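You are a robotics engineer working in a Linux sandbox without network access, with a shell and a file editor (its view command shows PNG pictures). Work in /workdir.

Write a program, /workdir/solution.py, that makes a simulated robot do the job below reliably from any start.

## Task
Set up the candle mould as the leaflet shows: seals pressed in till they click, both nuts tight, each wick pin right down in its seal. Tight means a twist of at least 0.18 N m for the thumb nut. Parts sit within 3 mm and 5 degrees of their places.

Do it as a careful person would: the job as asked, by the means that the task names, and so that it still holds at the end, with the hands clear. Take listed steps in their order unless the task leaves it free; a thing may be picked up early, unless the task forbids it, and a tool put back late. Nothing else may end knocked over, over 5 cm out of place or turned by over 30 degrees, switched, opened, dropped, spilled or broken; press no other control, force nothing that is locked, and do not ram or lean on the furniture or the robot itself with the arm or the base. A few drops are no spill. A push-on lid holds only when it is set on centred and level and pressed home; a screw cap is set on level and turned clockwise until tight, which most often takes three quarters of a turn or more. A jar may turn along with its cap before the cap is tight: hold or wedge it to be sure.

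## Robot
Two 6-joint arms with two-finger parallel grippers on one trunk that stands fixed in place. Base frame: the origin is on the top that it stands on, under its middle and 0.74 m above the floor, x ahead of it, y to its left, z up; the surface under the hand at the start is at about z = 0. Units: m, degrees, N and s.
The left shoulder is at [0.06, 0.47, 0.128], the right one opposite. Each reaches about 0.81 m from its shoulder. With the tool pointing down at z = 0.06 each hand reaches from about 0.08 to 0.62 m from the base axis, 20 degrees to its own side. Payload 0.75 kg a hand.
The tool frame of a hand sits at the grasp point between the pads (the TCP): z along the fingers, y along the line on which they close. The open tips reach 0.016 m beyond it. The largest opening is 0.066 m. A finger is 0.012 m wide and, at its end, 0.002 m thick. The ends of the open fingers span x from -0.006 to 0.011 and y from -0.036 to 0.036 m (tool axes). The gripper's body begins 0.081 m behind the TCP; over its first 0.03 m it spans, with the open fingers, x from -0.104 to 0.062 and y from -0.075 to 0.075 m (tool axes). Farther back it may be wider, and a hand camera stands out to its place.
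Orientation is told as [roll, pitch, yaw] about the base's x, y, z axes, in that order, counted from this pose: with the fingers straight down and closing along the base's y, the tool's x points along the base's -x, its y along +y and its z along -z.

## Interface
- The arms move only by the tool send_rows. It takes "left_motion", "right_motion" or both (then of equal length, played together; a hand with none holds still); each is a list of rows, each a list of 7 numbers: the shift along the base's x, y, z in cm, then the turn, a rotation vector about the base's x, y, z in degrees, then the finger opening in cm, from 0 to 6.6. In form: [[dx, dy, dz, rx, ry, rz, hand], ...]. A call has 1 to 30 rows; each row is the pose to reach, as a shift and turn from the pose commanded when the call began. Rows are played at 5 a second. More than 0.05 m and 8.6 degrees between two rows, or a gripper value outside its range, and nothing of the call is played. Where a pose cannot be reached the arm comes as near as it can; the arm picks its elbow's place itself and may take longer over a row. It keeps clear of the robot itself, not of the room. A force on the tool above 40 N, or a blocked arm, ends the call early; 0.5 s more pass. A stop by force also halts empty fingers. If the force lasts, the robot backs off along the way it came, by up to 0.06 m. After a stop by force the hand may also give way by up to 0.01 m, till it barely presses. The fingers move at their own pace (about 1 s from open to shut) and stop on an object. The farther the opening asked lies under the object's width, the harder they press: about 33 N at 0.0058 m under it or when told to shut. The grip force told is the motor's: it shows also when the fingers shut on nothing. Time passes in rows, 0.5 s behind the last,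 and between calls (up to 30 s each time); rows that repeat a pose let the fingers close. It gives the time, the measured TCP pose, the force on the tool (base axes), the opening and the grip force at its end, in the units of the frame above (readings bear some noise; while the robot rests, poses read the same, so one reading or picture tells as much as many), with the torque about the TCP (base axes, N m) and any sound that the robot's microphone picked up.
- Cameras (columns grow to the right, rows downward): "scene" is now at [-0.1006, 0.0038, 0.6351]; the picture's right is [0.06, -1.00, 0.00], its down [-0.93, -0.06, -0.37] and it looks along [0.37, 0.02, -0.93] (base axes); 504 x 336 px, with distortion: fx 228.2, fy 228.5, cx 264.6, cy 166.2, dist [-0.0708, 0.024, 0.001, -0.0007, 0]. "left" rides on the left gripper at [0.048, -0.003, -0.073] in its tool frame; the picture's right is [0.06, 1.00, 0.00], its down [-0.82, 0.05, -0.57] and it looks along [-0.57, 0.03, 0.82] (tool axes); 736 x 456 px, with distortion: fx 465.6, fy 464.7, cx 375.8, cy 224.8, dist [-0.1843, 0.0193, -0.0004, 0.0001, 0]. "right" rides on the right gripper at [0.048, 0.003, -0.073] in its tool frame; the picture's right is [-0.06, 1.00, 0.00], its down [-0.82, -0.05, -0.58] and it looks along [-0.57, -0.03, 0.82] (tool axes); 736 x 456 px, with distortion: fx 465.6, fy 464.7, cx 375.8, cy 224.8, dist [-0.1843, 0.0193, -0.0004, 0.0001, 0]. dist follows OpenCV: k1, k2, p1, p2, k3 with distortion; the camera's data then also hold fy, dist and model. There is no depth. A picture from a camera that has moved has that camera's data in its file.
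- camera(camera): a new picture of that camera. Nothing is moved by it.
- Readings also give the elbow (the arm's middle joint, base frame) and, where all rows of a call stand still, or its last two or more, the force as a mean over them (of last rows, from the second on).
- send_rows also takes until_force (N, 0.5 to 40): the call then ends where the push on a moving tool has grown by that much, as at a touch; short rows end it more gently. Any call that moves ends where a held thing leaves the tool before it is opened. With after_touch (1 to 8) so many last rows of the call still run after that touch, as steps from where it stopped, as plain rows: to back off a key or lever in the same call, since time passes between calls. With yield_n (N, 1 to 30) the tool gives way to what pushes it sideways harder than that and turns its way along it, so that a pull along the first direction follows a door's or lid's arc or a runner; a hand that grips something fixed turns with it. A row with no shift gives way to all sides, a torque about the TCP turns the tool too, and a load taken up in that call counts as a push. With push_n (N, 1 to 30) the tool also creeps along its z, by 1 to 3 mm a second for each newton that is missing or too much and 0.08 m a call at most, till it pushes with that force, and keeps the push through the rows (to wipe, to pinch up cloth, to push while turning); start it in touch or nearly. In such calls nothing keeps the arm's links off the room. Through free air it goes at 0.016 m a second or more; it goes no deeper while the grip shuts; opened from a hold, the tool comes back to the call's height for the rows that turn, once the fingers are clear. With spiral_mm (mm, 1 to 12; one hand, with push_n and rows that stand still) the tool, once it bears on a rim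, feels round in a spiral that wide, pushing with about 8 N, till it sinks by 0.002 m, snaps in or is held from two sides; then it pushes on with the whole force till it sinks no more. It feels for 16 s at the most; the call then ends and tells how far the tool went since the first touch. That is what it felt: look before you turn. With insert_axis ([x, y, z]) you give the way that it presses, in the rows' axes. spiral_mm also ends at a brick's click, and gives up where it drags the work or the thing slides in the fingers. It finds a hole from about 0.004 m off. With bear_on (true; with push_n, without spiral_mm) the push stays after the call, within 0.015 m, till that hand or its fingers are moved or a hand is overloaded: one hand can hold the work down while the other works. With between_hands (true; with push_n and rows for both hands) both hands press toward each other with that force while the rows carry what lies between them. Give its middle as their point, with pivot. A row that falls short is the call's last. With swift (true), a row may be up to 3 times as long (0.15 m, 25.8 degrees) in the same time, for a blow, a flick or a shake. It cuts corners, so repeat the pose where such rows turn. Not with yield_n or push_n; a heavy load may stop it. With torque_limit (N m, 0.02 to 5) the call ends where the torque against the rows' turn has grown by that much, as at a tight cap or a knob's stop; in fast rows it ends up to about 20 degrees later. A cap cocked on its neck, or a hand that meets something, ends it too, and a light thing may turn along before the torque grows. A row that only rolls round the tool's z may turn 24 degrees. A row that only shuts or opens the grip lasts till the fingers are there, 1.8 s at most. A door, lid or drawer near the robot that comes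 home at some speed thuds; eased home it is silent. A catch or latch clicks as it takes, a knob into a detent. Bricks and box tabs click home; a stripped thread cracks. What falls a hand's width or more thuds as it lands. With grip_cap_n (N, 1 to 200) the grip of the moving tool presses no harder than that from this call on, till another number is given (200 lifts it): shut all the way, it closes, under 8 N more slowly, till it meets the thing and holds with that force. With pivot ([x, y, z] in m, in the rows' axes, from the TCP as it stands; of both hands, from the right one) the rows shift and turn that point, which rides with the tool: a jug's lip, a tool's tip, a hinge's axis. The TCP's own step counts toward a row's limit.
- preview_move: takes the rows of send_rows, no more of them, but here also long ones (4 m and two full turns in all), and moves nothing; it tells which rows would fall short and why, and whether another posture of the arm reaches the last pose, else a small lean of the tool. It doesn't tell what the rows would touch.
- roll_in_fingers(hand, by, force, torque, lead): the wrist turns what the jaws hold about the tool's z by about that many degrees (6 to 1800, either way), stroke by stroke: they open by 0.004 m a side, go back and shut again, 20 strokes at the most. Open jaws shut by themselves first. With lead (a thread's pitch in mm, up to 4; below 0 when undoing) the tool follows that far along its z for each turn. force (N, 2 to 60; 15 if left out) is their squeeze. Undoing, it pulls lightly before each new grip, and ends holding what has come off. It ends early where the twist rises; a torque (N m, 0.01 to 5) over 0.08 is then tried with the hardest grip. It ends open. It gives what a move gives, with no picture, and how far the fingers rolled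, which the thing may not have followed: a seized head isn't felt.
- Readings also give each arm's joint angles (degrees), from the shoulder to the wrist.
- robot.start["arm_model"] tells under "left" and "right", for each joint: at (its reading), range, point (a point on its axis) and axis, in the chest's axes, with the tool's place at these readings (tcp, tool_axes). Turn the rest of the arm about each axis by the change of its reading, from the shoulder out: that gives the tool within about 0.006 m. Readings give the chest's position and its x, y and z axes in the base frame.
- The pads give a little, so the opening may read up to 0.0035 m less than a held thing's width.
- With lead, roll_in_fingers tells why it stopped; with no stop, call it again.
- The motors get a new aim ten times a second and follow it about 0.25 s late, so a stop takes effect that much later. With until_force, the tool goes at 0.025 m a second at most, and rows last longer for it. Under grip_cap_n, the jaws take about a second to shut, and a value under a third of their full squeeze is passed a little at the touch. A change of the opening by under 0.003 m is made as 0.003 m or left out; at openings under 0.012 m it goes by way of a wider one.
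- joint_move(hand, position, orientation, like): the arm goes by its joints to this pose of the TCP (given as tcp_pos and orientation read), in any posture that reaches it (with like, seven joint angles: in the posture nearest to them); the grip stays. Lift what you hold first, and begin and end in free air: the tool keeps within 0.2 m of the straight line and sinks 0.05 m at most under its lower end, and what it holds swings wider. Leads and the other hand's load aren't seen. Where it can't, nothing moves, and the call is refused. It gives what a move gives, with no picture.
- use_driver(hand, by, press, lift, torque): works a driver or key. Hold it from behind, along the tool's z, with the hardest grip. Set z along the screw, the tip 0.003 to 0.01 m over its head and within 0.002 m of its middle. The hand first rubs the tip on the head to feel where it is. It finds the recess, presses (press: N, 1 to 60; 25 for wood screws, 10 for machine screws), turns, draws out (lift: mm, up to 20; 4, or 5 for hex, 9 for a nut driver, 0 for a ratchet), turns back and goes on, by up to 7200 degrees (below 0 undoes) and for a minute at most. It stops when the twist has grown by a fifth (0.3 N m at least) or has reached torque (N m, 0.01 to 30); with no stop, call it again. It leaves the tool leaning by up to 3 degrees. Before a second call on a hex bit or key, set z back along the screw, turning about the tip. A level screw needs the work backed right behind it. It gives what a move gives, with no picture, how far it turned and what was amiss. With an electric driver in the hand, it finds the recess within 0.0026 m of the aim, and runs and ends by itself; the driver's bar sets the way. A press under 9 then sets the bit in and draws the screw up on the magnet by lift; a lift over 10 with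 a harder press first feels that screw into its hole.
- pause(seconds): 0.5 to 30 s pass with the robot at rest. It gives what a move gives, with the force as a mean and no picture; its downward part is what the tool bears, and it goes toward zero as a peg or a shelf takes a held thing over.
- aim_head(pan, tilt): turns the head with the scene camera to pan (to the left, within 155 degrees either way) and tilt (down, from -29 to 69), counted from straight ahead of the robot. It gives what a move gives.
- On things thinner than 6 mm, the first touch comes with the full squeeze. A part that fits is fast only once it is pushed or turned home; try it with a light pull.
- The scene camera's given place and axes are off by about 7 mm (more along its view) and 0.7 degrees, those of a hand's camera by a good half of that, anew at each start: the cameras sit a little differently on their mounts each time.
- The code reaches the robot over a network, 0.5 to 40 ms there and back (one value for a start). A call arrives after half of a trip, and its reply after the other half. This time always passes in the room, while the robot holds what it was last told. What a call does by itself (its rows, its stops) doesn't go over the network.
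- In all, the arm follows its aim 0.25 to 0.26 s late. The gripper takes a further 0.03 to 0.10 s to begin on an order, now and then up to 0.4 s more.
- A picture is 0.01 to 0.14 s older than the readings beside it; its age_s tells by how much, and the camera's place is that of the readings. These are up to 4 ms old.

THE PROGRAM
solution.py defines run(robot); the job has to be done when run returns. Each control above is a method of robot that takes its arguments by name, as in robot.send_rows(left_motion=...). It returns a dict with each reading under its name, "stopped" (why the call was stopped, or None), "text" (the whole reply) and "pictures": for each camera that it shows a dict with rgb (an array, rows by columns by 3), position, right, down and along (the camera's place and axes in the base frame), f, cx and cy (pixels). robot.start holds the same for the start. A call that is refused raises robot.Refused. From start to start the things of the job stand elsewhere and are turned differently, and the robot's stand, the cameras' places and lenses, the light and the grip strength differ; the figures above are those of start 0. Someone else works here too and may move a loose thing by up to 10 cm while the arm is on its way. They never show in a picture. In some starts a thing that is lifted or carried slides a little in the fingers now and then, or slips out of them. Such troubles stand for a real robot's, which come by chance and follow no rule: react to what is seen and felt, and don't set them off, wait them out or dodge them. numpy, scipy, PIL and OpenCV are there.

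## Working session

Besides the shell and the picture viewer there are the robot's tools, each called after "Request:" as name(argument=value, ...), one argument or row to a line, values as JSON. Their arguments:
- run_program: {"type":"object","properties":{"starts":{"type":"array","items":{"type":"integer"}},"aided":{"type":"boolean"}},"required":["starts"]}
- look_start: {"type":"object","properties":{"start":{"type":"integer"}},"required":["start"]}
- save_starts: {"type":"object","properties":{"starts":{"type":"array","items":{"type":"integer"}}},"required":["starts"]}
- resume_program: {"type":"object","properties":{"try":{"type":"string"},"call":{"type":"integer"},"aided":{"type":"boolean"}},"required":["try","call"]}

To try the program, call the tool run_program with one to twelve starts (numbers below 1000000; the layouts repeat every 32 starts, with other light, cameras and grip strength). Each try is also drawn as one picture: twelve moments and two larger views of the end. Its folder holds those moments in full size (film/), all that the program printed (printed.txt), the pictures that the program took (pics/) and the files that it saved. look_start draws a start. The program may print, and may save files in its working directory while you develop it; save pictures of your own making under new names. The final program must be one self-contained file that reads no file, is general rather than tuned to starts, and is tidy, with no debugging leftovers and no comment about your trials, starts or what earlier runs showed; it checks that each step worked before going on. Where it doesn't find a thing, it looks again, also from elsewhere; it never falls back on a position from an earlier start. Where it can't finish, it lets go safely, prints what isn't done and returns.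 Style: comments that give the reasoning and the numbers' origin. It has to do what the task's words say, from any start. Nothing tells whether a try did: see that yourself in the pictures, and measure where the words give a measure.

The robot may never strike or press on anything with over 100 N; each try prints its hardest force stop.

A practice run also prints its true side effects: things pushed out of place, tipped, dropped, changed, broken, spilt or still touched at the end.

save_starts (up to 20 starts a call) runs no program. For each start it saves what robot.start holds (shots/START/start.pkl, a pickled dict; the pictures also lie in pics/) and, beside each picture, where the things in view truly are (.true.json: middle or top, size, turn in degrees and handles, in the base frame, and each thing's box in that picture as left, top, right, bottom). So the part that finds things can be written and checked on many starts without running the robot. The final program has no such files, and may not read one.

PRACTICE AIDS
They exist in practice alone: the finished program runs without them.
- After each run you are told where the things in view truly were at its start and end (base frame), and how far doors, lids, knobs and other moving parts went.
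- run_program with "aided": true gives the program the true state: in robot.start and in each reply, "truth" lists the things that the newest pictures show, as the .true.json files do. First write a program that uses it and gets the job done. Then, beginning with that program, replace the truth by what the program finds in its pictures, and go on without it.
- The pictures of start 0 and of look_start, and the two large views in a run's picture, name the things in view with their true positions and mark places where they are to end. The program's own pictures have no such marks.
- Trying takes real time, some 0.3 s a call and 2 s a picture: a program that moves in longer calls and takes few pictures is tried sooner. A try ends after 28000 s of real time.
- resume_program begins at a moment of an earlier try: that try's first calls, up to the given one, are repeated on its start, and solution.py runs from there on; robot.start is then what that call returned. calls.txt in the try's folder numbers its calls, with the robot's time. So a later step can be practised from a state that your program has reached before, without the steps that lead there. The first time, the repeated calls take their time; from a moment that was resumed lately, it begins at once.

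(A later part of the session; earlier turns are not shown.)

```bash
cd /workdir; wc -l src/*.py; cat src/m1_math.py src/m2_shapes.py
```

```text
   182 src/m1_math.py
   286 src/m2_shapes.py
   239 src/m3_arm.py
    79 src/m4_plan.py
   313 src/m5_see.py
   110 src/m6_eyes.py
   118 src/m7_search.py
   290 src/m8_bench.py
   444 src/m9_job.py
  2061 total
import collections
import copy
import heapq
import itertools

import cv2
import numpy as np
from scipy.linalg import block_diag
from scipy.spatial import ConvexHull
from scipy.spatial.transform import Rotation

MM = 1e-3
DEG = np.pi / 180
UP = np.array([0, 0, 1.0])
NOTE = lambda *a: None  # DEV


class Trouble(Exception):
    """A step did not work; the caller may try it again."""


class Moved(Trouble):
    """A thing has been moved, and found again."""


class Lost(Trouble):
    """A thing is nowhere to be seen."""


# ---------------------------------------------------------------------------
# Poses: 4 x 4 matrices, metres and radians
# ---------------------------------------------------------------------------

def pose(R=np.eye(3), p=(0, 0, 0)):
    M = np.eye(4)
    M[:3, :3], M[:3, 3] = R, p
    return M


def inverse(M):
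    return pose(M[:3, :3].T, -M[:3, :3].T @ M[:3, 3])


def turn(w):
    return cv2.Rodrigues(np.asarray(w, float))[0]


def turn_of(R):
    return Rotation.from_matrix(R).as_rotvec()


def twist(x):
    return pose(turn(x[3:6]), x[:3])


def untwist(M):
    return np.r_[M[:3, 3], turn_of(M[:3, :3])]


def about_x(a):
    c, s = np.cos(a), np.sin(a)
    return np.array([[1, 0, 0], [0, c, -s], [0, s, c]])


def about_y(a):
    c, s = np.cos(a), np.sin(a)
    return np.array([[c, 0, s], [0, 1, 0], [-s, 0, c]])


def about_z(a):
    c, s = np.cos(a), np.sin(a)
    return np.array([[c, -s, 0], [s, c, 0], [0, 0, 1]])


def apply(M, P):
    return np.asarray(P) @ M[:3, :3].T + M[:3, 3]


def shifted(M, d):
    return pose(M[:3, :3], M[:3, 3] + d)


def raised(M, h):
    return shifted(M, (0, 0, h))


def nudged(M, x):
    """M shifted by x[:3] and turned by x[3:] about its own origin, both in the outer axes."""
    return pose(turn(x[3:6]) @ M[:3, :3], M[:3, 3] + x[:3])


def gap(M, goal):
    """The nudge that takes M to goal."""
    return np.r_[goal[:3, 3] - M[:3, 3], turn_of(goal[:3, :3] @ M[:3, :3].T)]


def upright(x, y, yaw=0.0, z=0.0):
    return pose(about_z(yaw), (x, y, z))


def yaw_of(M):
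    return np.arctan2(M[1, 0], M[0, 0])


def tilt_of(M):
    return np.arccos(np.clip(M[2, 2], -1, 1))


def norm(v):
    return float(np.linalg.norm(v))


def wrap(a):
    return (a + np.pi) % (2 * np.pi) - np.pi


# ---------------------------------------------------------------------------
# Arm geometry, read off robot.start["arm_model"]
# ---------------------------------------------------------------------------

FINGERS_DOWN = np.diag([-1.0, 1.0, -1.0])
SHOULDER = {"left": np.array([0.06, 0.47, 0.128]), "right": np.array([0.06, -0.47, 0.128])}
UPPER_ARM = np.array([0.05955, 0, 0.3])
FOREARM, HAND = 0.3, 0.1997
# The joints turn about z, y, y, z, y, z. These are the left arm's ranges as planned with; the
# right arm's mirror them. preview_move refuses the waist beyond 77 degrees inward and 64
# outward. The elbow is kept from straightening and the wrist bent one way, off their
# singular poses.
JOINT_RANGE = np.array([(-75.5, 62), (-62, 66), (33, 157), (-125, 125), (16, 120), (-167, 167)]) * DEG


def skeleton(shoulder, q):
    """Points on the six joint axes, the axes, and the tool pose, given the shoulder's pose."""
    R, p, points, axes = shoulder[:3, :3], shoulder[:3, 3], [], []
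    for j, link in enumerate([None, None, UPPER_ARM, None, (0, 0, FOREARM), None]):
        if link is not None:
            p = p + R @ link
        roll = j in (0, 3, 5)
        points.append(p)
        axes.append(R[:, 2 if roll else 1])
        R = R @ (about_z if roll else about_y)(q[j])
    return np.array(points), np.array(axes), pose(R, p + HAND * R[:, 2])


def forward(shoulder, q):
    return skeleton(shoulder, q)[2]


def jacobian(shoulder, q, at=None):
    points, axes, tool = skeleton(shoulder, q)
    at = tool[:3, 3] if at is None else at
    return np.hstack([np.cross(axes, at - points), axes]).T


def joints_for(shoulder, M):
    """The elbow-up, wrist-bent joint angles for a tool pose; None beyond the arm's length."""
    M = inverse(shoulder) @ M
    d = M[:3, 3] - HAND * M[:3, 2]
    upper, crook = norm(UPPER_ARM), np.arctan2(UPPER_ARM[0], UPPER_ARM[2])
    c = (d @ d - upper ** 2 - FOREARM ** 2) / (2 * upper * FOREARM)
    if abs(c) > 1:
        return None
    bend = np.arccos(c)
    waist = np.arctan2(d[1], d[0])
    lift = (np.arctan2(np.hypot(d[0], d[1]), d[2]) - crook
            - np.arctan2(FOREARM * np.sin(bend), upper + FOREARM * c))
    elbow = bend + crook
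    W = (about_z(waist) @ about_y(lift + elbow)).T @ M[:3, :3]
    return np.array([waist, lift, elbow, np.arctan2(W[1, 2], W[0, 2]),
                     np.arccos(np.clip(W[2, 2], -1, 1)), np.arctan2(W[2, 1], -W[2, 0])])


def leeway(hand, q):
    """How far each joint is from the nearer end of its range."""
    q = q if hand == "left" else q * (-1, 1, 1, -1, 1, -1)
    return np.minimum(q - JOINT_RANGE[:, 0], JOINT_RANGE[:, 1] - q)


def leaning(azimuth, lean):
    """Tool axes with the fingers closing level. The camera looks toward azimuth; a positive
    lean swings the fingers that way (camera below), a negative one back (camera on top)."""
    return about_z(azimuth) @ about_y(-lean) @ FINGERS_DOWN
# ---------------------------------------------------------------------------
# The kit. Sizes were measured in close-up pictures. A part's frame has its origin
# in the middle of its underside, z up, and x from the small mould to the large one.
# ---------------------------------------------------------------------------

SIZES = ("small", "medium", "large")
SOCKET_X = np.array([-56.1, -7.1, 50]) * MM
TUBE_R = np.array([16, 20, 24]) * MM
POST_X, POST_R, POST_TOP = 98 * MM, 4 * MM, 152 * MM
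BASE_TOP = 20 * MM
FLANGE = 15 * MM
# Height of each part's underside in the finished mould.
SEAT_Z = {"seal": 15 * MM, "tube": 31 * MM, "pan": 101 * MM, "bridge": 123 * MM,
          "nut": 139 * MM, "pin": 26 * MM}


class Cylinder:
    def __init__(self, r, z0, z1, x=0.0):
        self.r, self.z0, self.z1, self.x = r, z0, z1, x

    def ring(self, r, z, n):
        a = np.arange(n) * 2 * np.pi / n
        return np.c_[self.x + r * np.cos(a), r * np.sin(a), np.full(n, z)]

    def corners(self):
        return np.vstack([self.ring(self.r, z, 12) for z in (self.z0, self.z1)])

    def loop(self):
        """Points round the side, seen from above, and their outward normals."""
        P = self.ring(self.r, 0, int(self.r / (0.5 * MM)) + 8)
        return P, (P - (self.x, 0, 0)) / self.r

    def balls(self, step):
        """Rows of x, y, z, radius that cover the surface; a rod is a string of beads."""
        if self.r < 5 * MM:
            z = np.arange(self.z1 - self.r / 2, self.z0, -4 * MM)
            return np.c_[np.full(len(z), self.x), 0 * z, z, np.full(len(z), self.r)]
        rings = [(self.r, z) for z in np.arange(self.z1, self.z0, -step)]
        rings += [(r, self.z1) for r in np.arange(self.r - step, 0, -step)]
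        P = np.vstack([self.ring(r, z, int(2 * np.pi * r / step) + 3) for r, z in rings])
        return np.c_[P, np.zeros(len(P))]

    def contains(self, P, grow):
        return ((np.hypot(P[:, 0] - self.x, P[:, 1]) < self.r + grow)
                & (P[:, 2] > self.z0 - grow) & (P[:, 2] < self.z1 + grow))

    def hides(self, P, eye, grow):
        """Which sight lines from the points P to the eye pass through the solid."""
        d, o = eye - P + 1e-12, P[:, :2] - (self.x, 0)
        a, b = (d[:, :2] ** 2).sum(1), (o * d[:, :2]).sum(1)
        disc = b * b - a * ((o * o).sum(1) - (self.r + grow) ** 2)
        root = np.sqrt(np.maximum(disc, 0))
        ta, tb = (self.z0 - grow - P[:, 2]) / d[:, 2], (self.z1 + grow - P[:, 2]) / d[:, 2]
        enter = np.maximum(np.maximum((-b - root) / a, np.minimum(ta, tb)), 0)
        leave = np.minimum(np.minimum((-b + root) / a, np.maximum(ta, tb)), 1)
        return (disc > 0) & (leave > enter)


class Box:
    def __init__(self, x, y, z, corner=1.5):
        """Ranges in millimetres, and how far the upright edges are rounded."""
        self.lo, self.hi = np.array([x, y, z], float).T * MM
        self.z0, self.z1, self.corner = self.lo[2], self.hi[2], corner * MM

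    def loop(self):
        P, out = [], []
        for along, across in ((0, 1), (1, 0)):
            a, b = self.lo[along] + self.corner, self.hi[along] - self.corner
            t = np.linspace(a, b, min(int((b - a) / (3 * MM)) + 3, 36))
            for level, sign in ((self.lo[across], -1), (self.hi[across], 1)):
                P.append(np.outer(t, np.eye(3)[along]) + level * np.eye(3)[across])
                out.append(np.tile(sign * np.eye(3)[across], (len(t), 1)))
        return np.vstack(P), np.vstack(out)

    def corners(self):
        return np.array(list(itertools.product(*zip(self.lo, self.hi))))

    def balls(self, step):
        axes = [np.linspace(a, b, int((b - a) / step) + 2) for a, b in zip(self.lo, self.hi)]
        P = np.array(list(itertools.product(*axes)))
        P = P[((P[:, :2] == self.lo[:2]).any(1) | (P == self.hi).any(1))]
        return np.c_[P, np.zeros(len(P))]

    def contains(self, P, grow):
        return ((P > self.lo - grow) & (P < self.hi + grow)).all(1)

    def hides(self, P, eye, grow):
        d = eye - P + 1e-12
        ta, tb = (self.lo - grow - P) / d, (self.hi + grow - P) / d
        return np.minimum(np.maximum(ta, tb).min(1), 1) > np.maximum(np.minimum(ta, tb).max(1), 0)


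def solids_of(kind, r):
    if kind == "seal":
        return [Cylinder(r + 1 * MM, 0, FLANGE), Cylinder(r - 2.3 * MM, FLANGE, 27 * MM)]
    if kind == "tube":
        return [Cylinder(r, 0, 75 * MM)]
    if kind == "base":
        return [Box((-115, 115), (-40, 40), (0, BASE_TOP / MM), 8)] + [
            Cylinder(POST_R, BASE_TOP, POST_TOP, s * POST_X) for s in (-1, 1)]
    return {"pan": [Box((-111, 111), (-29, 29), (0, 22))],
            "bridge": [Box((-110.8, 110.8), (-9, 9), (0, 16))],
            "nut": [Cylinder(14 * MM, 0, 16 * MM)],
            "pin": [Cylinder(1.5 * MM, 0, 113 * MM), Cylinder(7 * MM, 113 * MM, 133 * MM)],
            "block": [Box((-68, 68), (-15, 15), (0, 38))],
            # The leaflet with its prop; its frame leans with it, in the middle of its lower edge.
            "leaflet": [Box((-212, 212), (0, 165), (0, 308))]}[kind]


def hidden(P, eye, parts, grow=1.5 * MM):
    """Which of the points P the parts hide from the eye."""
    gone = np.zeros(len(P), bool)
    for part in parts:
        back = inverse(part.pose)
        for solid in part.solids:
            gone[~gone] = solid.hides(apply(back, P[~gone]), apply(back, eye), grow)
    return gone


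def planes_of(points):
    return np.unique(np.round(ConvexHull(points).equations, 6), axis=0)


class Part:
    def __init__(self, kind, size=None, at=None):
        self.kind, self.size, self.pose = kind, size, at
        self.r = TUBE_R[size] if kind in ("seal", "tube") else None
        self.name = f"{SIZES[size]} {kind}" if self.r else kind
        self.round = kind in ("seal", "tube", "nut", "pin")
        self.solids = solids_of(kind, self.r)
        self.balls = np.vstack([s.balls((18 if kind == "leaflet" else 7) * MM) for s in self.solids])
        self.corners = np.vstack([s.corners() for s in self.solids])
        self.height = self.corners[:, 2].max()
        self.placed = self.held = False
        self.squash = 1.0

    def middle(self):
        return apply(self.pose, (0, 0, self.height / 2))


# ---------------------------------------------------------------------------
# Clearance
# ---------------------------------------------------------------------------

# The gripper as convex pieces in the tool frame, drawn round it in pictures that the other
# hand took. A finger is given for the +y side, with y counted from its pad.
def finger_piece(*levels):
    return MM * np.array([(x, y, z) for xs, ys, z in levels for x in xs for y in ys], float)


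FINGER_TIP = finger_piece(((-4, 9), (0, 3), 16), ((-6, 10), (6,), 9), ((-15, 16), (0, 13), -8))
FINGER = finger_piece(((-15, 16), (0, 13), -8), ((-29, 29), (3,), -41), ((-20, 20), (26,), -37),
                      ((-29, 29), (4, 26), -68))
GRIPPER_BODY = [Box((-28, 22), (-75, 75), (-96, -68)).corners(),       # rail
                Box((-40, 22), (-25, 25), (-190, -96)).corners(),      # motors
                Box((22, 62), (-11, 11), (-92, -70)).corners(),        # hand camera
                Box((-104, -40), (-23, 23), (-137, -90)).corners()]    # bracket opposite
OPEN = 66 * MM
AMPLE = 40 * MM
# On its way the arm strays from the planned path by up to a centimetre.
MARGIN = 18 * MM


class Body:
    """What rides on the wrist: the gripper at some opening and perhaps a held part."""
    cache = {}

    def __init__(self, opening, held=None, grasp=None):
        key = round(opening / MM)
        if key not in self.cache:
            pieces = [(piece + (0, key * MM / 2, 0)) * (1, side, 1)
                      for piece in (FINGER_TIP, FINGER) for side in (1, -1)] + GRIPPER_BODY
            self.cache[key] = pieces, [planes_of(p) for p in pieces]
        pieces, planes = self.cache[key]
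        if held is not None:
            load = [apply(inverse(grasp), s.corners()) for s in held.solids]
            pieces, planes = pieces + load, planes + [planes_of(p) for p in load]
        self.corners, self.planes = np.vstack(pieces), np.vstack(planes).astype(np.float32)
        self.starts = np.cumsum([0] + [len(p) for p in planes[:-1]])
        self.lo, self.hi = self.corners.min(0) - AMPLE, self.corners.max(0) + AMPLE


class Room:
    """The table and everything on it, as a cloud of small balls."""

    def __init__(self, parts, extra=(), floor=0.0):
        """Everything below `floor` counts as solid."""
        self.floor = floor
        clouds = [np.c_[apply(p.pose, p.balls[:, :3]), p.balls[:, 3]] for p in parts]
        # The robot's own camera pole and arm bases. The controller refuses poses near them,
        # so they are drawn generously.
        z = np.arange(0, 0.7, 0.015)
        clouds.append(np.c_[-0.02 - 0.1 * z, 0 * z, z, np.where(z < 0.03, 0.06, 0.045)])
        for shoulder in SHOULDER.values():
            foot = Cylinder(0.11, 0, 0.025).balls(0.015)
            clouds += [foot + (*shoulder[:2], 0, 0.005), [(*shoulder[:2], 0.06, 0.075)]]
        balls = np.vstack(clouds + list(extra))
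        self.centres, self.radii = balls[:, :3].T.astype(np.float32), balls[:, 3].astype(np.float32)
        self.tall = balls[balls[:, 2] + balls[:, 3] > 0.07][::2]

    def clearance(self, arm, q, body):
        """Smallest gap between the arm and the room, counted up to AMPLE."""
        points, _, tool = skeleton(arm.shoulder, q)
        least = min(AMPLE, apply(tool, body.corners)[:, 2].min() - self.floor)
        back = inverse(tool).astype(np.float32)
        local = back[:3, :3] @ self.centres + back[:3, 3:]
        near = ((local + self.radii > body.lo[:, None]) & (local - self.radii < body.hi[:, None])).all(0)
        if near.any():
            d = body.planes[:, :3] @ local[:, near] + body.planes[:, 3:]
            d = np.min([piece.max(0) for piece in np.split(d, body.starts[1:])], axis=0)
            least = min(least, (d - self.radii[near]).min())
        # The forearm, as a capsule of 4 cm from elbow to wrist.
        elbow, along = points[2], points[4] - points[2]
        rel = self.tall[:, :3] - elbow
        rel -= np.clip(rel @ along / (along @ along), 0, 1)[:, None] * along
        return float(min(least, (np.sqrt((rel * rel).sum(1)) - self.tall[:, 3]).min() - 0.04))

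    def passable(self, arm, a, b, body, margin):
        """Whether the straight way in joint space keeps the margin. Each step is no longer
        than the gap just found allows."""
        sweep = np.abs(b - a) @ (0.7, 0.7, 0.55, 0.3, 0.3, 0.14) + 1e-9
        s = 0.0
        while s < 1:
            free = self.clearance(arm, a + s * (b - a), body)
            if free < margin:
                return False
            s += max(free - margin / 2, 3 * MM) / sweep
        return True

    def way_up(self, arm, q, body):
        """Joint angles a centimetre apart, from q straight up to where the arm is clear."""
        path, gaps, tool = [q], [self.clearance(arm, q, body)], arm.tool(q)
        while gaps[-1] < MARGIN and len(path) < 16:
            q = arm.reach(raised(tool, 0.01 * len(path)))
            if q is None or np.abs(q - path[-1]).max() > 0.3:
                break
            path.append(q)
            gaps.append(self.clearance(arm, q, body))
        return path[:np.argmax(np.array(gaps) - 0.2 * MM * np.arange(len(gaps))) + 1]

    def has_space(self, part, at):
        """Whether the part would stand 3 cm from everything else, seen from above."""
        local = np.abs(apply(inverse(at), self.centres.T)[:, :2]) - np.abs(part.corners[:, :2]).max(0)
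        return (local.max(1) - self.radii).min() > 0.03

    def route(self, arm, start, goal, body, margin):
        """Joint waypoints from start to goal: the shortest way over a small road map of poses
        above and behind both ends. Ends that are themselves tight are left and entered with
        a margin to match."""
        nodes = [start, goal]
        for q in (start, goal):
            M = arm.tool(q)
            inward = arm.shoulder[:3, 3] - M[:3, 3]
            inward = np.r_[inward[:2], 0] / norm(inward[:2])
            for up, back in itertools.product((0.03, 0.07, 0.13, 0.2), (0, 0.05, 0.12)):
                for way in (inward, np.array([-1.0, 0, 0]))[:2 if back else 1]:
                    nodes.append(arm.reach(shifted(M, way * back + (0, 0, up))))
            # Leaning the whole arm back lifts the hand even where going straight up is out of range.
            nodes += [q - (0, back * DEG, 0, 0, 0, 0) for back in (5, 12, 22) if q[1] > (back - 55) * DEG]
            for roll in (q[5], (start[5] + goal[5]) / 2):
                nodes.append(np.r_[q[0], np.array([-20, 90, 0, 100]) * DEG, roll])
        nodes = [q for q in nodes if q is not None]
        free = [self.clearance(arm, q, body) for q in nodes]
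        places = [arm.tool(q)[:3, 3] for q in nodes]
        queue, reached = [(0.0, 0.0, [0])], set()
        length = lambda i, j: norm(places[i] - places[j]) + 0.05 * np.abs(nodes[i] - nodes[j]).max()
        while queue:
            _, cost, path = heapq.heappop(queue)
            j = path[-1]
            if j in reached:
                continue
            if len(path) > 1:
                i = path[-2]
                need = min(margin, min(free[i], free[j]) - 2 * MM)
                if need < margin - 2 * MM and length(i, j) > 0.15:
                    continue
                if not self.passable(arm, nodes[i], nodes[j], body, need):
                    continue
            if j == 1:
                return [nodes[k] for k in path]
            reached.add(j)
            for k in range(1, len(nodes)):
                if k not in reached and (k == 1 or free[k] > margin):
                    step = cost + length(j, k) + 0.02
                    heapq.heappush(queue, (step + length(k, 1), step, path + [k]))
        return None
```

```bash
cd /workdir; cat src/m9_job.py
```

```text
# ---------------------------------------------------------------------------
# The job
# ---------------------------------------------------------------------------

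# For each kind: the height of its underside where it can first touch the mould, the height at
# which it is let go, and the push in N that seats it. A nut is let go on the tip of its post. A
# pin is let go 14 mm high, where the fingers still clear the bridge, and then pushed down.
WAY_IN = {"seal": (BASE_TOP, SEAT_Z["seal"], 6), "tube": (43 * MM, SEAT_Z["tube"], 8),
          "pan": (POST_TOP, SEAT_Z["pan"], 6), "bridge": (POST_TOP, SEAT_Z["bridge"], 6),
          "nut": (POST_TOP, 148 * MM, 3), "pin": (139 * MM, 40 * MM, 0)}
LIFT = 45 * MM
HOVER = 15 * MM
NUT_PITCH = 1.25 * MM
# Where to aim, in mm, when a part has failed to go in. x is the way that the hand's camera
# looks, along which it judges least well.
SECOND_AIMS = [(0, 0), (0, 0), (1.5, 0), (-1.5, 0), (0, 1.5), (0, -1.5), (3, 0), (-3, 0)]


class Plan:
    """pick is None for a part already in hand. If not final, place is a spot on the table at
    which the part changes hands or grips."""

    def __init__(self, cost, pick, place, final):
        self.cost, self.pick, self.place, self.final = cost, pick, place, final


class Job(Bench):

    def __init__(self, robot):
        super().__init__(robot)
        # An extra cost for each (part, arm, lean) that has led to trouble.
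        self.shunned = collections.Counter()

    # ----- planning

    def allowed(self, station):
        """The controller keeps the arm off the robot by rules of its own, so it is asked."""
        if station.allowed is None:
            self.make_way_for(station.arm)
            station.allowed = station.arm.allows(station.arm.reach(station.tool))
        return station.allowed

    def free_spots(self, part, room, goal):
        """Poses at which the part could be set down, those on its way to the goal first."""
        places = TABLE[::14, ::14][self.area[::14, ::14]]
        detour = [norm(p - part.pose[:3, 3]) + 1.5 * norm(p - goal[:3, 3]) for p in places]
        for place in places[np.argsort(detour)]:
            for yaw in [0] if part.round else range(0, 360, 30):
                if place[0] > 0.08 and room.has_space(part, upright(*place[:2], yaw * DEG)):
                    yield upright(*place[:2], yaw * DEG)

    def plan(self, part, x, aside=False):
        """The easiest way to get the part to its seat, x along the base."""
        entry, release, _ = WAY_IN[part.kind]
        goal, room = self.base.pose @ upright(x, 0, 0, release), self.room(part)

        def usable(hands, at, rise, taking):
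            found = {(arm, grip): best_station(arm, grip, part, at, room, grip.wide if taking else grip.loose, rise)
                     for arm, grip in hands}
            for (arm, grip), station in found.items():
                if station:
                    station.cost += self.shunned[part, arm, grip.lean]
            return {hand: station for hand, station in found.items() if station}

        def pairs(picks, places, final):
            return sorted((Plan(hand[1].cost + place.cost + (picks[hand].cost if picks[hand] else 0), picks[hand], place, final)
                           for hand, place in places.items() if hand in picks), key=lambda plan: plan.cost)

        def holds(hands):
            held = {(arm, arm.grip): None for arm in self.arms if arm.load is part}
            return held or usable(hands, part.pose, LIFT, True)

        rise = entry - release + HOVER
        seats = usable(itertools.product(self.arms, grips_of(part)), goal, rise, False)
        picks = holds(seats)
        plans = [] if aside else pairs(picks, usable(picks, goal, rise, False) if part.held else seats, True)
        # A cost over 10 means gaps of a few millimetres; a change of grip is safer than that.
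        if part.kind != "pin" and not (plans and plans[0].cost < 10):
            picks = holds(itertools.product(self.arms, grips_of(part, relay=True)))
            seats = dict(sorted(seats.items(), key=lambda item: item[1].cost + item[0][1].cost)[:8])
            relays = []
            for spot in self.free_spots(part, room, goal) if picks else []:
                onward = pairs(usable(seats, spot, LIFT, True), seats, True)
                for plan in pairs(picks, usable(picks, spot, LIFT, False), False)[:3] if onward else []:
                    plan.cost += onward[0].cost + 5
                    relays.append(plan)
                if len(relays) > 20:
                    break
            plans = sorted(plans + relays, key=lambda plan: plan.cost)
        for plan in plans[:20]:
            if (plan.pick is None or self.allowed(plan.pick)) and self.allowed(plan.place):
                return plan
        raise Trouble(f"no grip gets the {part.name} to its seat")

    # ----- taking up

    def lookout(self, pick):
        """Above the part and, if the fingers lean forward, back far enough for the camera to see it."""
        arm, room = pick.arm, self.room()
        pinch, backward = apply(pick.tool, PINCH), np.cross(pick.tool[:3, 1], -UP)
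        options = []
        for up, back in itertools.product((LIFT, 0.065, 0.09), (0, 0.02, 0.04, 0.06)):
            tool = shifted(pick.tool, up * UP + back * backward)
            q, ray = arm.reach(tool), apply(inverse(tool @ arm.mount), pinch)
            if q is not None:
                # The picture's upper edge is at a slope of 0.5.
                unseen = max(-ray[1] / ray[2] - 0.25, 0)
                tight = max(10 * MM - room.clearance(arm, q, Body(pick.grip.wide)), 0)
                options.append((up + back + unseen + 20 * tight, q))
        return min(options, key=lambda option: option[0])[1]

    def measure(self, part, view):
        """The pose at which a close view shows a loose part, or None if it isn't there."""
        found = []
        for flip in (0,) if part.round else (0, np.pi):
            seen = copy.copy(part)
            seen.pose = part.pose @ pose(about_z(flip))
            turning = 0 if part.round else 3
            for spread in (sizes(9, 9, 3, 0, 0, turning), np.zeros(6)):
                frame = pose(p=apply(seen.pose, part.height * UP))
                fit = fit_parts(view, [seen], self.standing(part), frame, sizes(5, 5, 2, 0, 0, turning), spread)
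                seen.pose = fit.motion @ seen.pose
            found.append((fit.support, seen.pose))
            NOTE("measure", part.name, flip, fit.support, fit.count, seen.pose, part.pose)  # DEV
        support, at = max(found, key=lambda item: item[0])
        return at if support > BORNE_OUT else None

    def take(self, part, pick):
        arm, grip = pick.arm, pick.grip
        arm.opening = grip.wide
        self.go(arm, self.lookout(pick))
        seen, before = self.measure(part, self.look(arm)), part.pose
        if seen is None:
            self.find_again(part)
            raise Moved(f"the {part.name} was not where it had been seen")
        # A height that seems wrong is the arm's error, so it counts for this grip alone.
        part.pose = upright(*seen[:2, 3], yaw_of(seen), before[2, 3])
        q = arm.reach(part.pose @ inverse(before) @ pick.tool)
        if q is None or norm(gap(before, seen)[3:]) > 1 or self.room(part).clearance(arm, q, Body(grip.wide)) < MM:
            raise Trouble(f"the {part.name} needs another grip")
        at = seen @ inverse(before) @ pick.part_pose
        tool = at @ grip.pose
        arm.glide(raised(tool, LIFT))
        arm.move(arm.line(raised(tool, 12 * MM), 10 * MM) + arm.line(tool, 4 * MM, raised(tool, 12 * MM)))
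        arm.settle(tool, PINCH, 0.7 * MM)
        arm.set_fingers(0)
        # The pads give by up to 3.5 mm, and a seal squashes by an eighth.
        short = grip.width - arm.read("opening")
        NOTE("grip", part.name, short, arm.read("grip_force"), at, arm.tool())  # DEV
        if not -2 * MM < short < 4 * MM + grip.width / 6 * (part.kind == "seal"):
            arm.set_fingers(grip.wide)
            self.withdraw(arm)
            raise Trouble(f"the fingers did not close on the {part.name}")
        arm.load, arm.grip, arm.grasp, part.held = part, copy.copy(grip), inverse(at) @ arm.tool(), True
        arm.glide(raised(tool, LIFT), 6 * MM)

    # ----- setting down

    def fit_grasp(self, arm, view):
        """How the part sits in the fingers: much as it was taken, unless it has clearly slid along
        the pads or swung about them."""
        part, tool = arm.load, arm.tool()
        if part.kind == "seal":
            part.squash = min(1, (arm.read("opening") + 0.5 * MM) / (2 * part.r - 5.4 * MM))
        swing = 0.7 if part.round else 2
        found = []
        for bonus, sigma, spread in ((0.1, sizes(1.5, 1, 1.5, 1, swing, 1), sizes(3, 1.5, 3, 0, 0, 0)),
                                     (0.0, sizes(6, 1, 6, 1, 8, 1), sizes(12, 1.5, 12, 0, 16, 0))):
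            part.pose = tool @ inverse(arm.grasp)
            for _ in range(1 + (not bonus)):
                fit = fit_parts(view, [part], [], tool @ pose(p=PINCH), sigma, spread)
                part.pose, spread = fit.motion @ part.pose, spread / 6
            found.append((fit.support + bonus, part.pose))
            NOTE("grasp", part.name, fit.support, fit.count, untwist(inverse(tool @ pose(p=PINCH)) @ part.pose @ arm.grasp @ pose(p=PINCH)), part.pose)  # DEV
        support, part.pose = max(found, key=lambda item: item[0])
        if support < BORNE_OUT:
            part.pose = tool @ inverse(arm.grasp)
        arm.grasp = arm.grip.pose = inverse(part.pose) @ tool

    def hover(self, place):
        """Carries the part to above its place and looks at it there."""
        arm = place.arm
        q = joints_for(arm.shoulder, raised(place.part_pose @ arm.grasp, place.rise))
        if q is None:
            raise Trouble(f"out of the {arm.hand} arm's reach")
        self.go(arm, q)
        view = self.look(arm)
        self.fit_grasp(arm, view)
        return view

    def lower(self, arm, at, entry, push):
        """Lowers the held part to the pose `at`. It is lined up 4 mm above `entry`, the height over
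        that pose at which it can first touch, and goes on in stages so that it never bears hard
        on something that blocks it. Returns whether it got down."""
        part, tool = arm.load, at @ arm.grasp
        if arm.reach(tool) is None or self.room(part).clearance(arm, arm.reach(tool), Body(arm.grip.width)) < -MM:
            raise Trouble(f"the {part.name} sits too badly in the fingers")
        above = raised(tool, entry + 4 * MM)
        arm.glide(above, 5 * MM)
        arm.settle(above, inverse(arm.grasp)[:3, 3], 0.4 * MM, 0.04 if part.round else 0.09)
        for height in np.arange(entry - 8 * MM, 4 * MM, -22 * MM):
            done = arm.follow(arm.line(raised(tool, height), 3 * MM))
            NOTE("stage", part.name, height, gap(raised(tool, height), arm.tool()), arm.read("force"))  # DEV
            if not done or arm.tool()[2, 3] > tool[2, 3] + height + 4 * MM:
                return False
        done = arm.press(tool, -push * UP)
        NOTE("stage", part.name, 0, gap(tool, arm.tool()), arm.read("force"))  # DEV
        return done and arm.tool()[2, 3] < tool[2, 3] + (2 if part.kind == "nut" else 3.5) * MM

    def withdraw(self, arm):
        path = self.room().way_up(arm, arm.q(), Body(OPEN))[1:]
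        if path:
            arm.move(arm.line(arm.tool(path[0]), 4 * MM) + path[1:])

    def let_go(self, arm, at):
        """The push is taken off first, or the hand would drop as the fingers open."""
        part = arm.load
        arm.follow([arm.q()], hold=0)
        arm.set_fingers(arm.grip.loose)
        arm.load, part.held, part.pose, part.squash = None, False, at, 1.0

    def put_down(self, place):
        self.hover(place)
        self.lower(place.arm, place.part_pose, 4 * MM, 4)
        self.let_go(place.arm, place.part_pose)
        self.withdraw(place.arm)

    def mould_is_gone(self):
        support, weight, at = appraise(self.base, self.base.pose, [self.overview()], self.standing())
        NOTE("gone", support, weight, gap(self.base.pose, at))  # DEV
        return weight > 0.05 and (support < 0.3 or norm(gap(self.base.pose, at)[:2]) > 6 * MM)

    def put_in(self, place, misses):
        """Brings the held part into the mould. Returns the pose at which it sits there as the arm
        reckons, or None if it didn't go in and is back above."""
        arm, part = place.arm, place.arm.load
        entry, release, push = WAY_IN[part.kind]
        view = self.hover(place)
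        frame = raised(place.part_pose, entry - release)
        fit = fit_parts(view, self.mould(), self.standing() + [part], frame, sizes(1.5, 1.5, 0.7, 0.05, 0.05, 0.4),
                        sizes(4, 4, 0, 0, 0, 1))
        NOTE("local", part.name, fit.support, fit.count, gap(frame, fit.motion @ frame))  # DEV
        seen = fit.support > BORNE_OUT and fit.count > 30
        if not seen and self.mould_is_gone():
            self.find_mould()
            raise Moved("the mould has been moved")
        at = (fit.motion if seen else np.eye(4)) @ place.part_pose
        at = at @ pose(p=MM * np.r_[SECOND_AIMS[misses % len(SECOND_AIMS)], 0])
        heard = len(self.link.sounds)
        down = self.lower(arm, at, entry - release, push)
        if part.kind == "seal":
            for harder in (16, 24) if down else ():
                if "snap" not in self.link.sounds[heard:]:
                    arm.press(at @ arm.grasp, -harder * UP)
                    NOTE("stage", part.name, -harder * MM, gap(at @ arm.grasp, arm.tool()), arm.read("force"))  # DEV
            down = "snap" in self.link.sounds[heard:]
        if down:
            return at
        arm.glide(raised(at @ arm.grasp, place.rise), 6 * MM)
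        return None

    # ----- nuts and pins

    def wrench(self, arm):
        """Turns a seated nut on in steps of 2 degrees. The reading includes up to 0.1 N m of the
        joint's friction, so 0.32 leaves more than the 0.18 asked; from about 0.55 the mould would
        turn along. Returns False if the nut turns on freely or the joint runs out."""
        tight, start = False, arm.aim[5]
        while not tight and arm.aim[5] < min(start + 50 * DEG, 170 * DEG):
            arm.roll(2 * DEG)
            tight = arm.read("torque")[2] > 0.32
            NOTE("wrench", arm.q_read()[5], arm.read("torque")[2])  # DEV
        arm.roll(arm.q_read()[5] - arm.aim[5])
        return tight

    def screw_down(self, arm, nut, at):
        """Strokes of 308 degrees, with the nut on the last joint's axis. About nine bring it down."""
        height = at[2, 3]
        for _ in range(14):
            # The fingertips stay 3.5 mm above the nut's underside, and so above the bridge.
            q = joints_for(arm.shoulder, pose(FINGERS_DOWN, (*at[:2, 3], height + 19.5 * MM)))
            if arm.aim is None:
                arm.take_charge()
            arm.roll(-155 * DEG - arm.aim[5])
            arm.settle(arm.tool(np.r_[q[:5], arm.q()[5]]), (0, 0, 10 * MM), 0.7 * MM)
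            arm.set_fingers(0)
            if abs(arm.read("opening") - 26.5 * MM) > 3 * MM:
                arm.set_fingers(36 * MM)
                return False
            begun = arm.q()[5]
            free = arm.roll(308 * DEG, torque_limit=0.1)
            height = max(height - NUT_PITCH * (arm.q()[5] - begun) / (2 * np.pi), SEAT_Z["nut"])
            NOTE("stroke", free, height, arm.q()[5] - begun, arm.read("torque"), arm.read("opening"))  # DEV
            tight = not free and self.wrench(arm)
            arm.set_fingers(36 * MM)
            if tight:
                nut.pose[2, 3] = height
                return True
        return False

    def poke(self, part, force):
        """Pushes a part that stands high in the mould down with the shut fingertips."""
        room = self.room(part)
        options = [best_station(arm, poke, part, part.pose, room, 0, 25 * MM) for arm in self.arms for poke in pokes_of(part)]
        options = sorted(filter(None, options), key=lambda s: s.cost + s.grip.cost + norm(s.arm.tool()[:3, 3] - s.tool[:3, 3]) * 4)
        station = next((s for s in options[:6] if self.allowed(s)), None)
        if station is None:
            raise Trouble(f"no finger gets at the {part.name}")
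        arm, above = station.arm, raised(station.tool, 20 * MM)
        arm.opening = 0
        self.go(arm, arm.reach(above))
        arm.settle(raised(station.tool, 16 * MM), (0, 0, 16 * MM), 0.7 * MM)
        arm.press(station.tool, -force * UP, 1.5 * MM)
        NOTE("poke", gap(station.tool, arm.tool()), arm.read("force"))  # DEV
        arm.glide(above)

    # ----- checking

    def excess_height(self, part):
        """How much higher than its pose in the mould the part is seen, or None if it isn't seen
        there from either of two places."""
        view = None
        for _ in range(2):
            view, displaced = self.view_mould(part, view)
            if displaced is None:
                self.find_mould()
                continue
            seen = copy.copy(part)
            seen.pose = displaced @ part.pose
            fit = fit_parts(view, [seen], self.standing(part), pose(p=seen.middle()), sizes(0.8, 0.8, 6, 0.3, 0.3, 0.3),
                            sizes(1.5, 1.5, 12, 0, 0, 0))
            NOTE("seated", part.name, fit.support, fit.count, fit.x)  # DEV
            if fit.support > BORNE_OUT:
                return fit.x[2]
        return None

    def finish(self, arm, part, at, x):
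        """Lets go of a part that has gone in, drives it home, and checks that it sits right."""
        if part.kind == "nut":
            arm.roll(max(155 * DEG - arm.aim[5], 0), torque_limit=0.15)
            NOTE("first", gap(at @ arm.grasp, arm.tool())[:3], arm.read("torque"))  # DEV
            arm.follow([arm.q()]); z = arm.tool(); arm.press(z, 6 * UP)  # DEV
            NOTE("pull", gap(z, arm.tool())[:3], arm.read("force"))  # DEV
            arm.press(z, -2 * UP)  # DEV
        self.let_go(arm, self.base.pose @ upright(x, 0, 0, at[2, 3]))
        part.placed = True
        home = part.kind != "nut" or self.screw_down(arm, part, at)
        self.withdraw(arm)
        part.pose[2, 3] = SEAT_Z[part.kind]
        if part.kind == "pin":
            self.poke(part, 4)
        excess = self.excess_height(part)
        if home and excess is not None and abs(excess) < 2.5 * MM:
            return
        part.placed = False
        if excess is None:
            self.find_again(part)
        else:
            part.pose = raised(part.pose, excess)
        raise Trouble(f"the {part.name} does not sit right")

    def recover(self):
        """After a stop: forgets a part that has left the fingers, and gets the hands into free air."""
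        for arm in self.arms:
            if arm.load:
                self.link.call("pause", seconds=1.5)
                if arm.read("opening") < arm.grip.width * 0.6:
                    part, arm.load = arm.load, None
                    part.held, part.squash = False, 1.0
                    part.pose = arm.tool() @ inverse(arm.grasp)
                    self.find_again(part)

    def install(self, part, x):
        misses, aside = 0, False
        for _ in range(10):
            plan = None
            try:
                if part.pose is None:
                    self.find_again(part)
                plan = self.plan(part, x, aside and part.held)
                NOTE("plan", part.name, plan.cost, plan.final, plan.place.arm.hand, plan.place.grip.lean, plan.place.part_pose)  # DEV
                aside = False
                if plan.pick:
                    self.take(part, plan.pick)
                if not plan.final:
                    self.put_down(plan.place)
                    continue
                at = self.put_in(plan.place, misses)
                if at is not None:
                    return self.finish(plan.place.arm, part, at, x)
                misses += 1
                aside = misses % 4 == 0 and part.kind != "pin"
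                if misses % 2 == 0 and self.view_mould()[1] is None:
                    self.find_mould()
            except Lost:
                raise
            except Trouble as trouble:
                print(f"{part.name}: {trouble}")
                NOTE("trouble", str(trouble))  # DEV
                if plan and not isinstance(trouble, Moved):
                    self.shunned[part, plan.place.arm, plan.place.grip.lean] += 3
                self.recover()
        raise Trouble(f"the {part.name} could not be put in")

    def easiest(self, jobs):
        costs = []
        for job in jobs if len(jobs) > 1 else []:
            try:
                costs.append(self.plan(*job).cost)
            except Trouble:
                costs.append(np.inf)
            if costs[-1] < 3:
                break
        return jobs[int(np.argmin(costs or [0]))]

    def step(self, kind):
        """One step of the leaflet. Within it, whatever is easiest goes first, which also makes
        room for the rest."""
        while True:
            loose = [p for p in self.kit if p.kind == kind and not p.placed]
            if not loose:
                return
            filled = [apply(inverse(self.base.pose), p.middle())[0] for p in self.kit if p.kind == kind and p.placed]
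            empty = [x for x in {"nut": (-POST_X, POST_X), "pin": SOCKET_X[::-1]}.get(kind, (0,))
                     if all(abs(x - other) > 0.02 for other in filled)]
            # The hand comes from the small end with the pins, so the far ones go in first.
            jobs = [(p, x) for p in loose for x in ([SOCKET_X[p.size]] if p.r else empty[:1 if kind == "pin" else 2])]
            self.install(*self.easiest(jobs))

    def clear_hands(self):
        for arm in self.arms:
            self.park(arm)


def run(robot):
    job = Job(robot)
    try:
        job.survey()
        for kind in ("seal", "tube", "pan", "bridge", "nut", "pin"):
            job.step(kind)
        print("The mould is set up.")
    except Trouble as trouble:
        print(f"Stopped: {trouble}. Not done: {', '.join(p.name for p in job.kit if not p.placed)}.")
    job.clear_hands()
```

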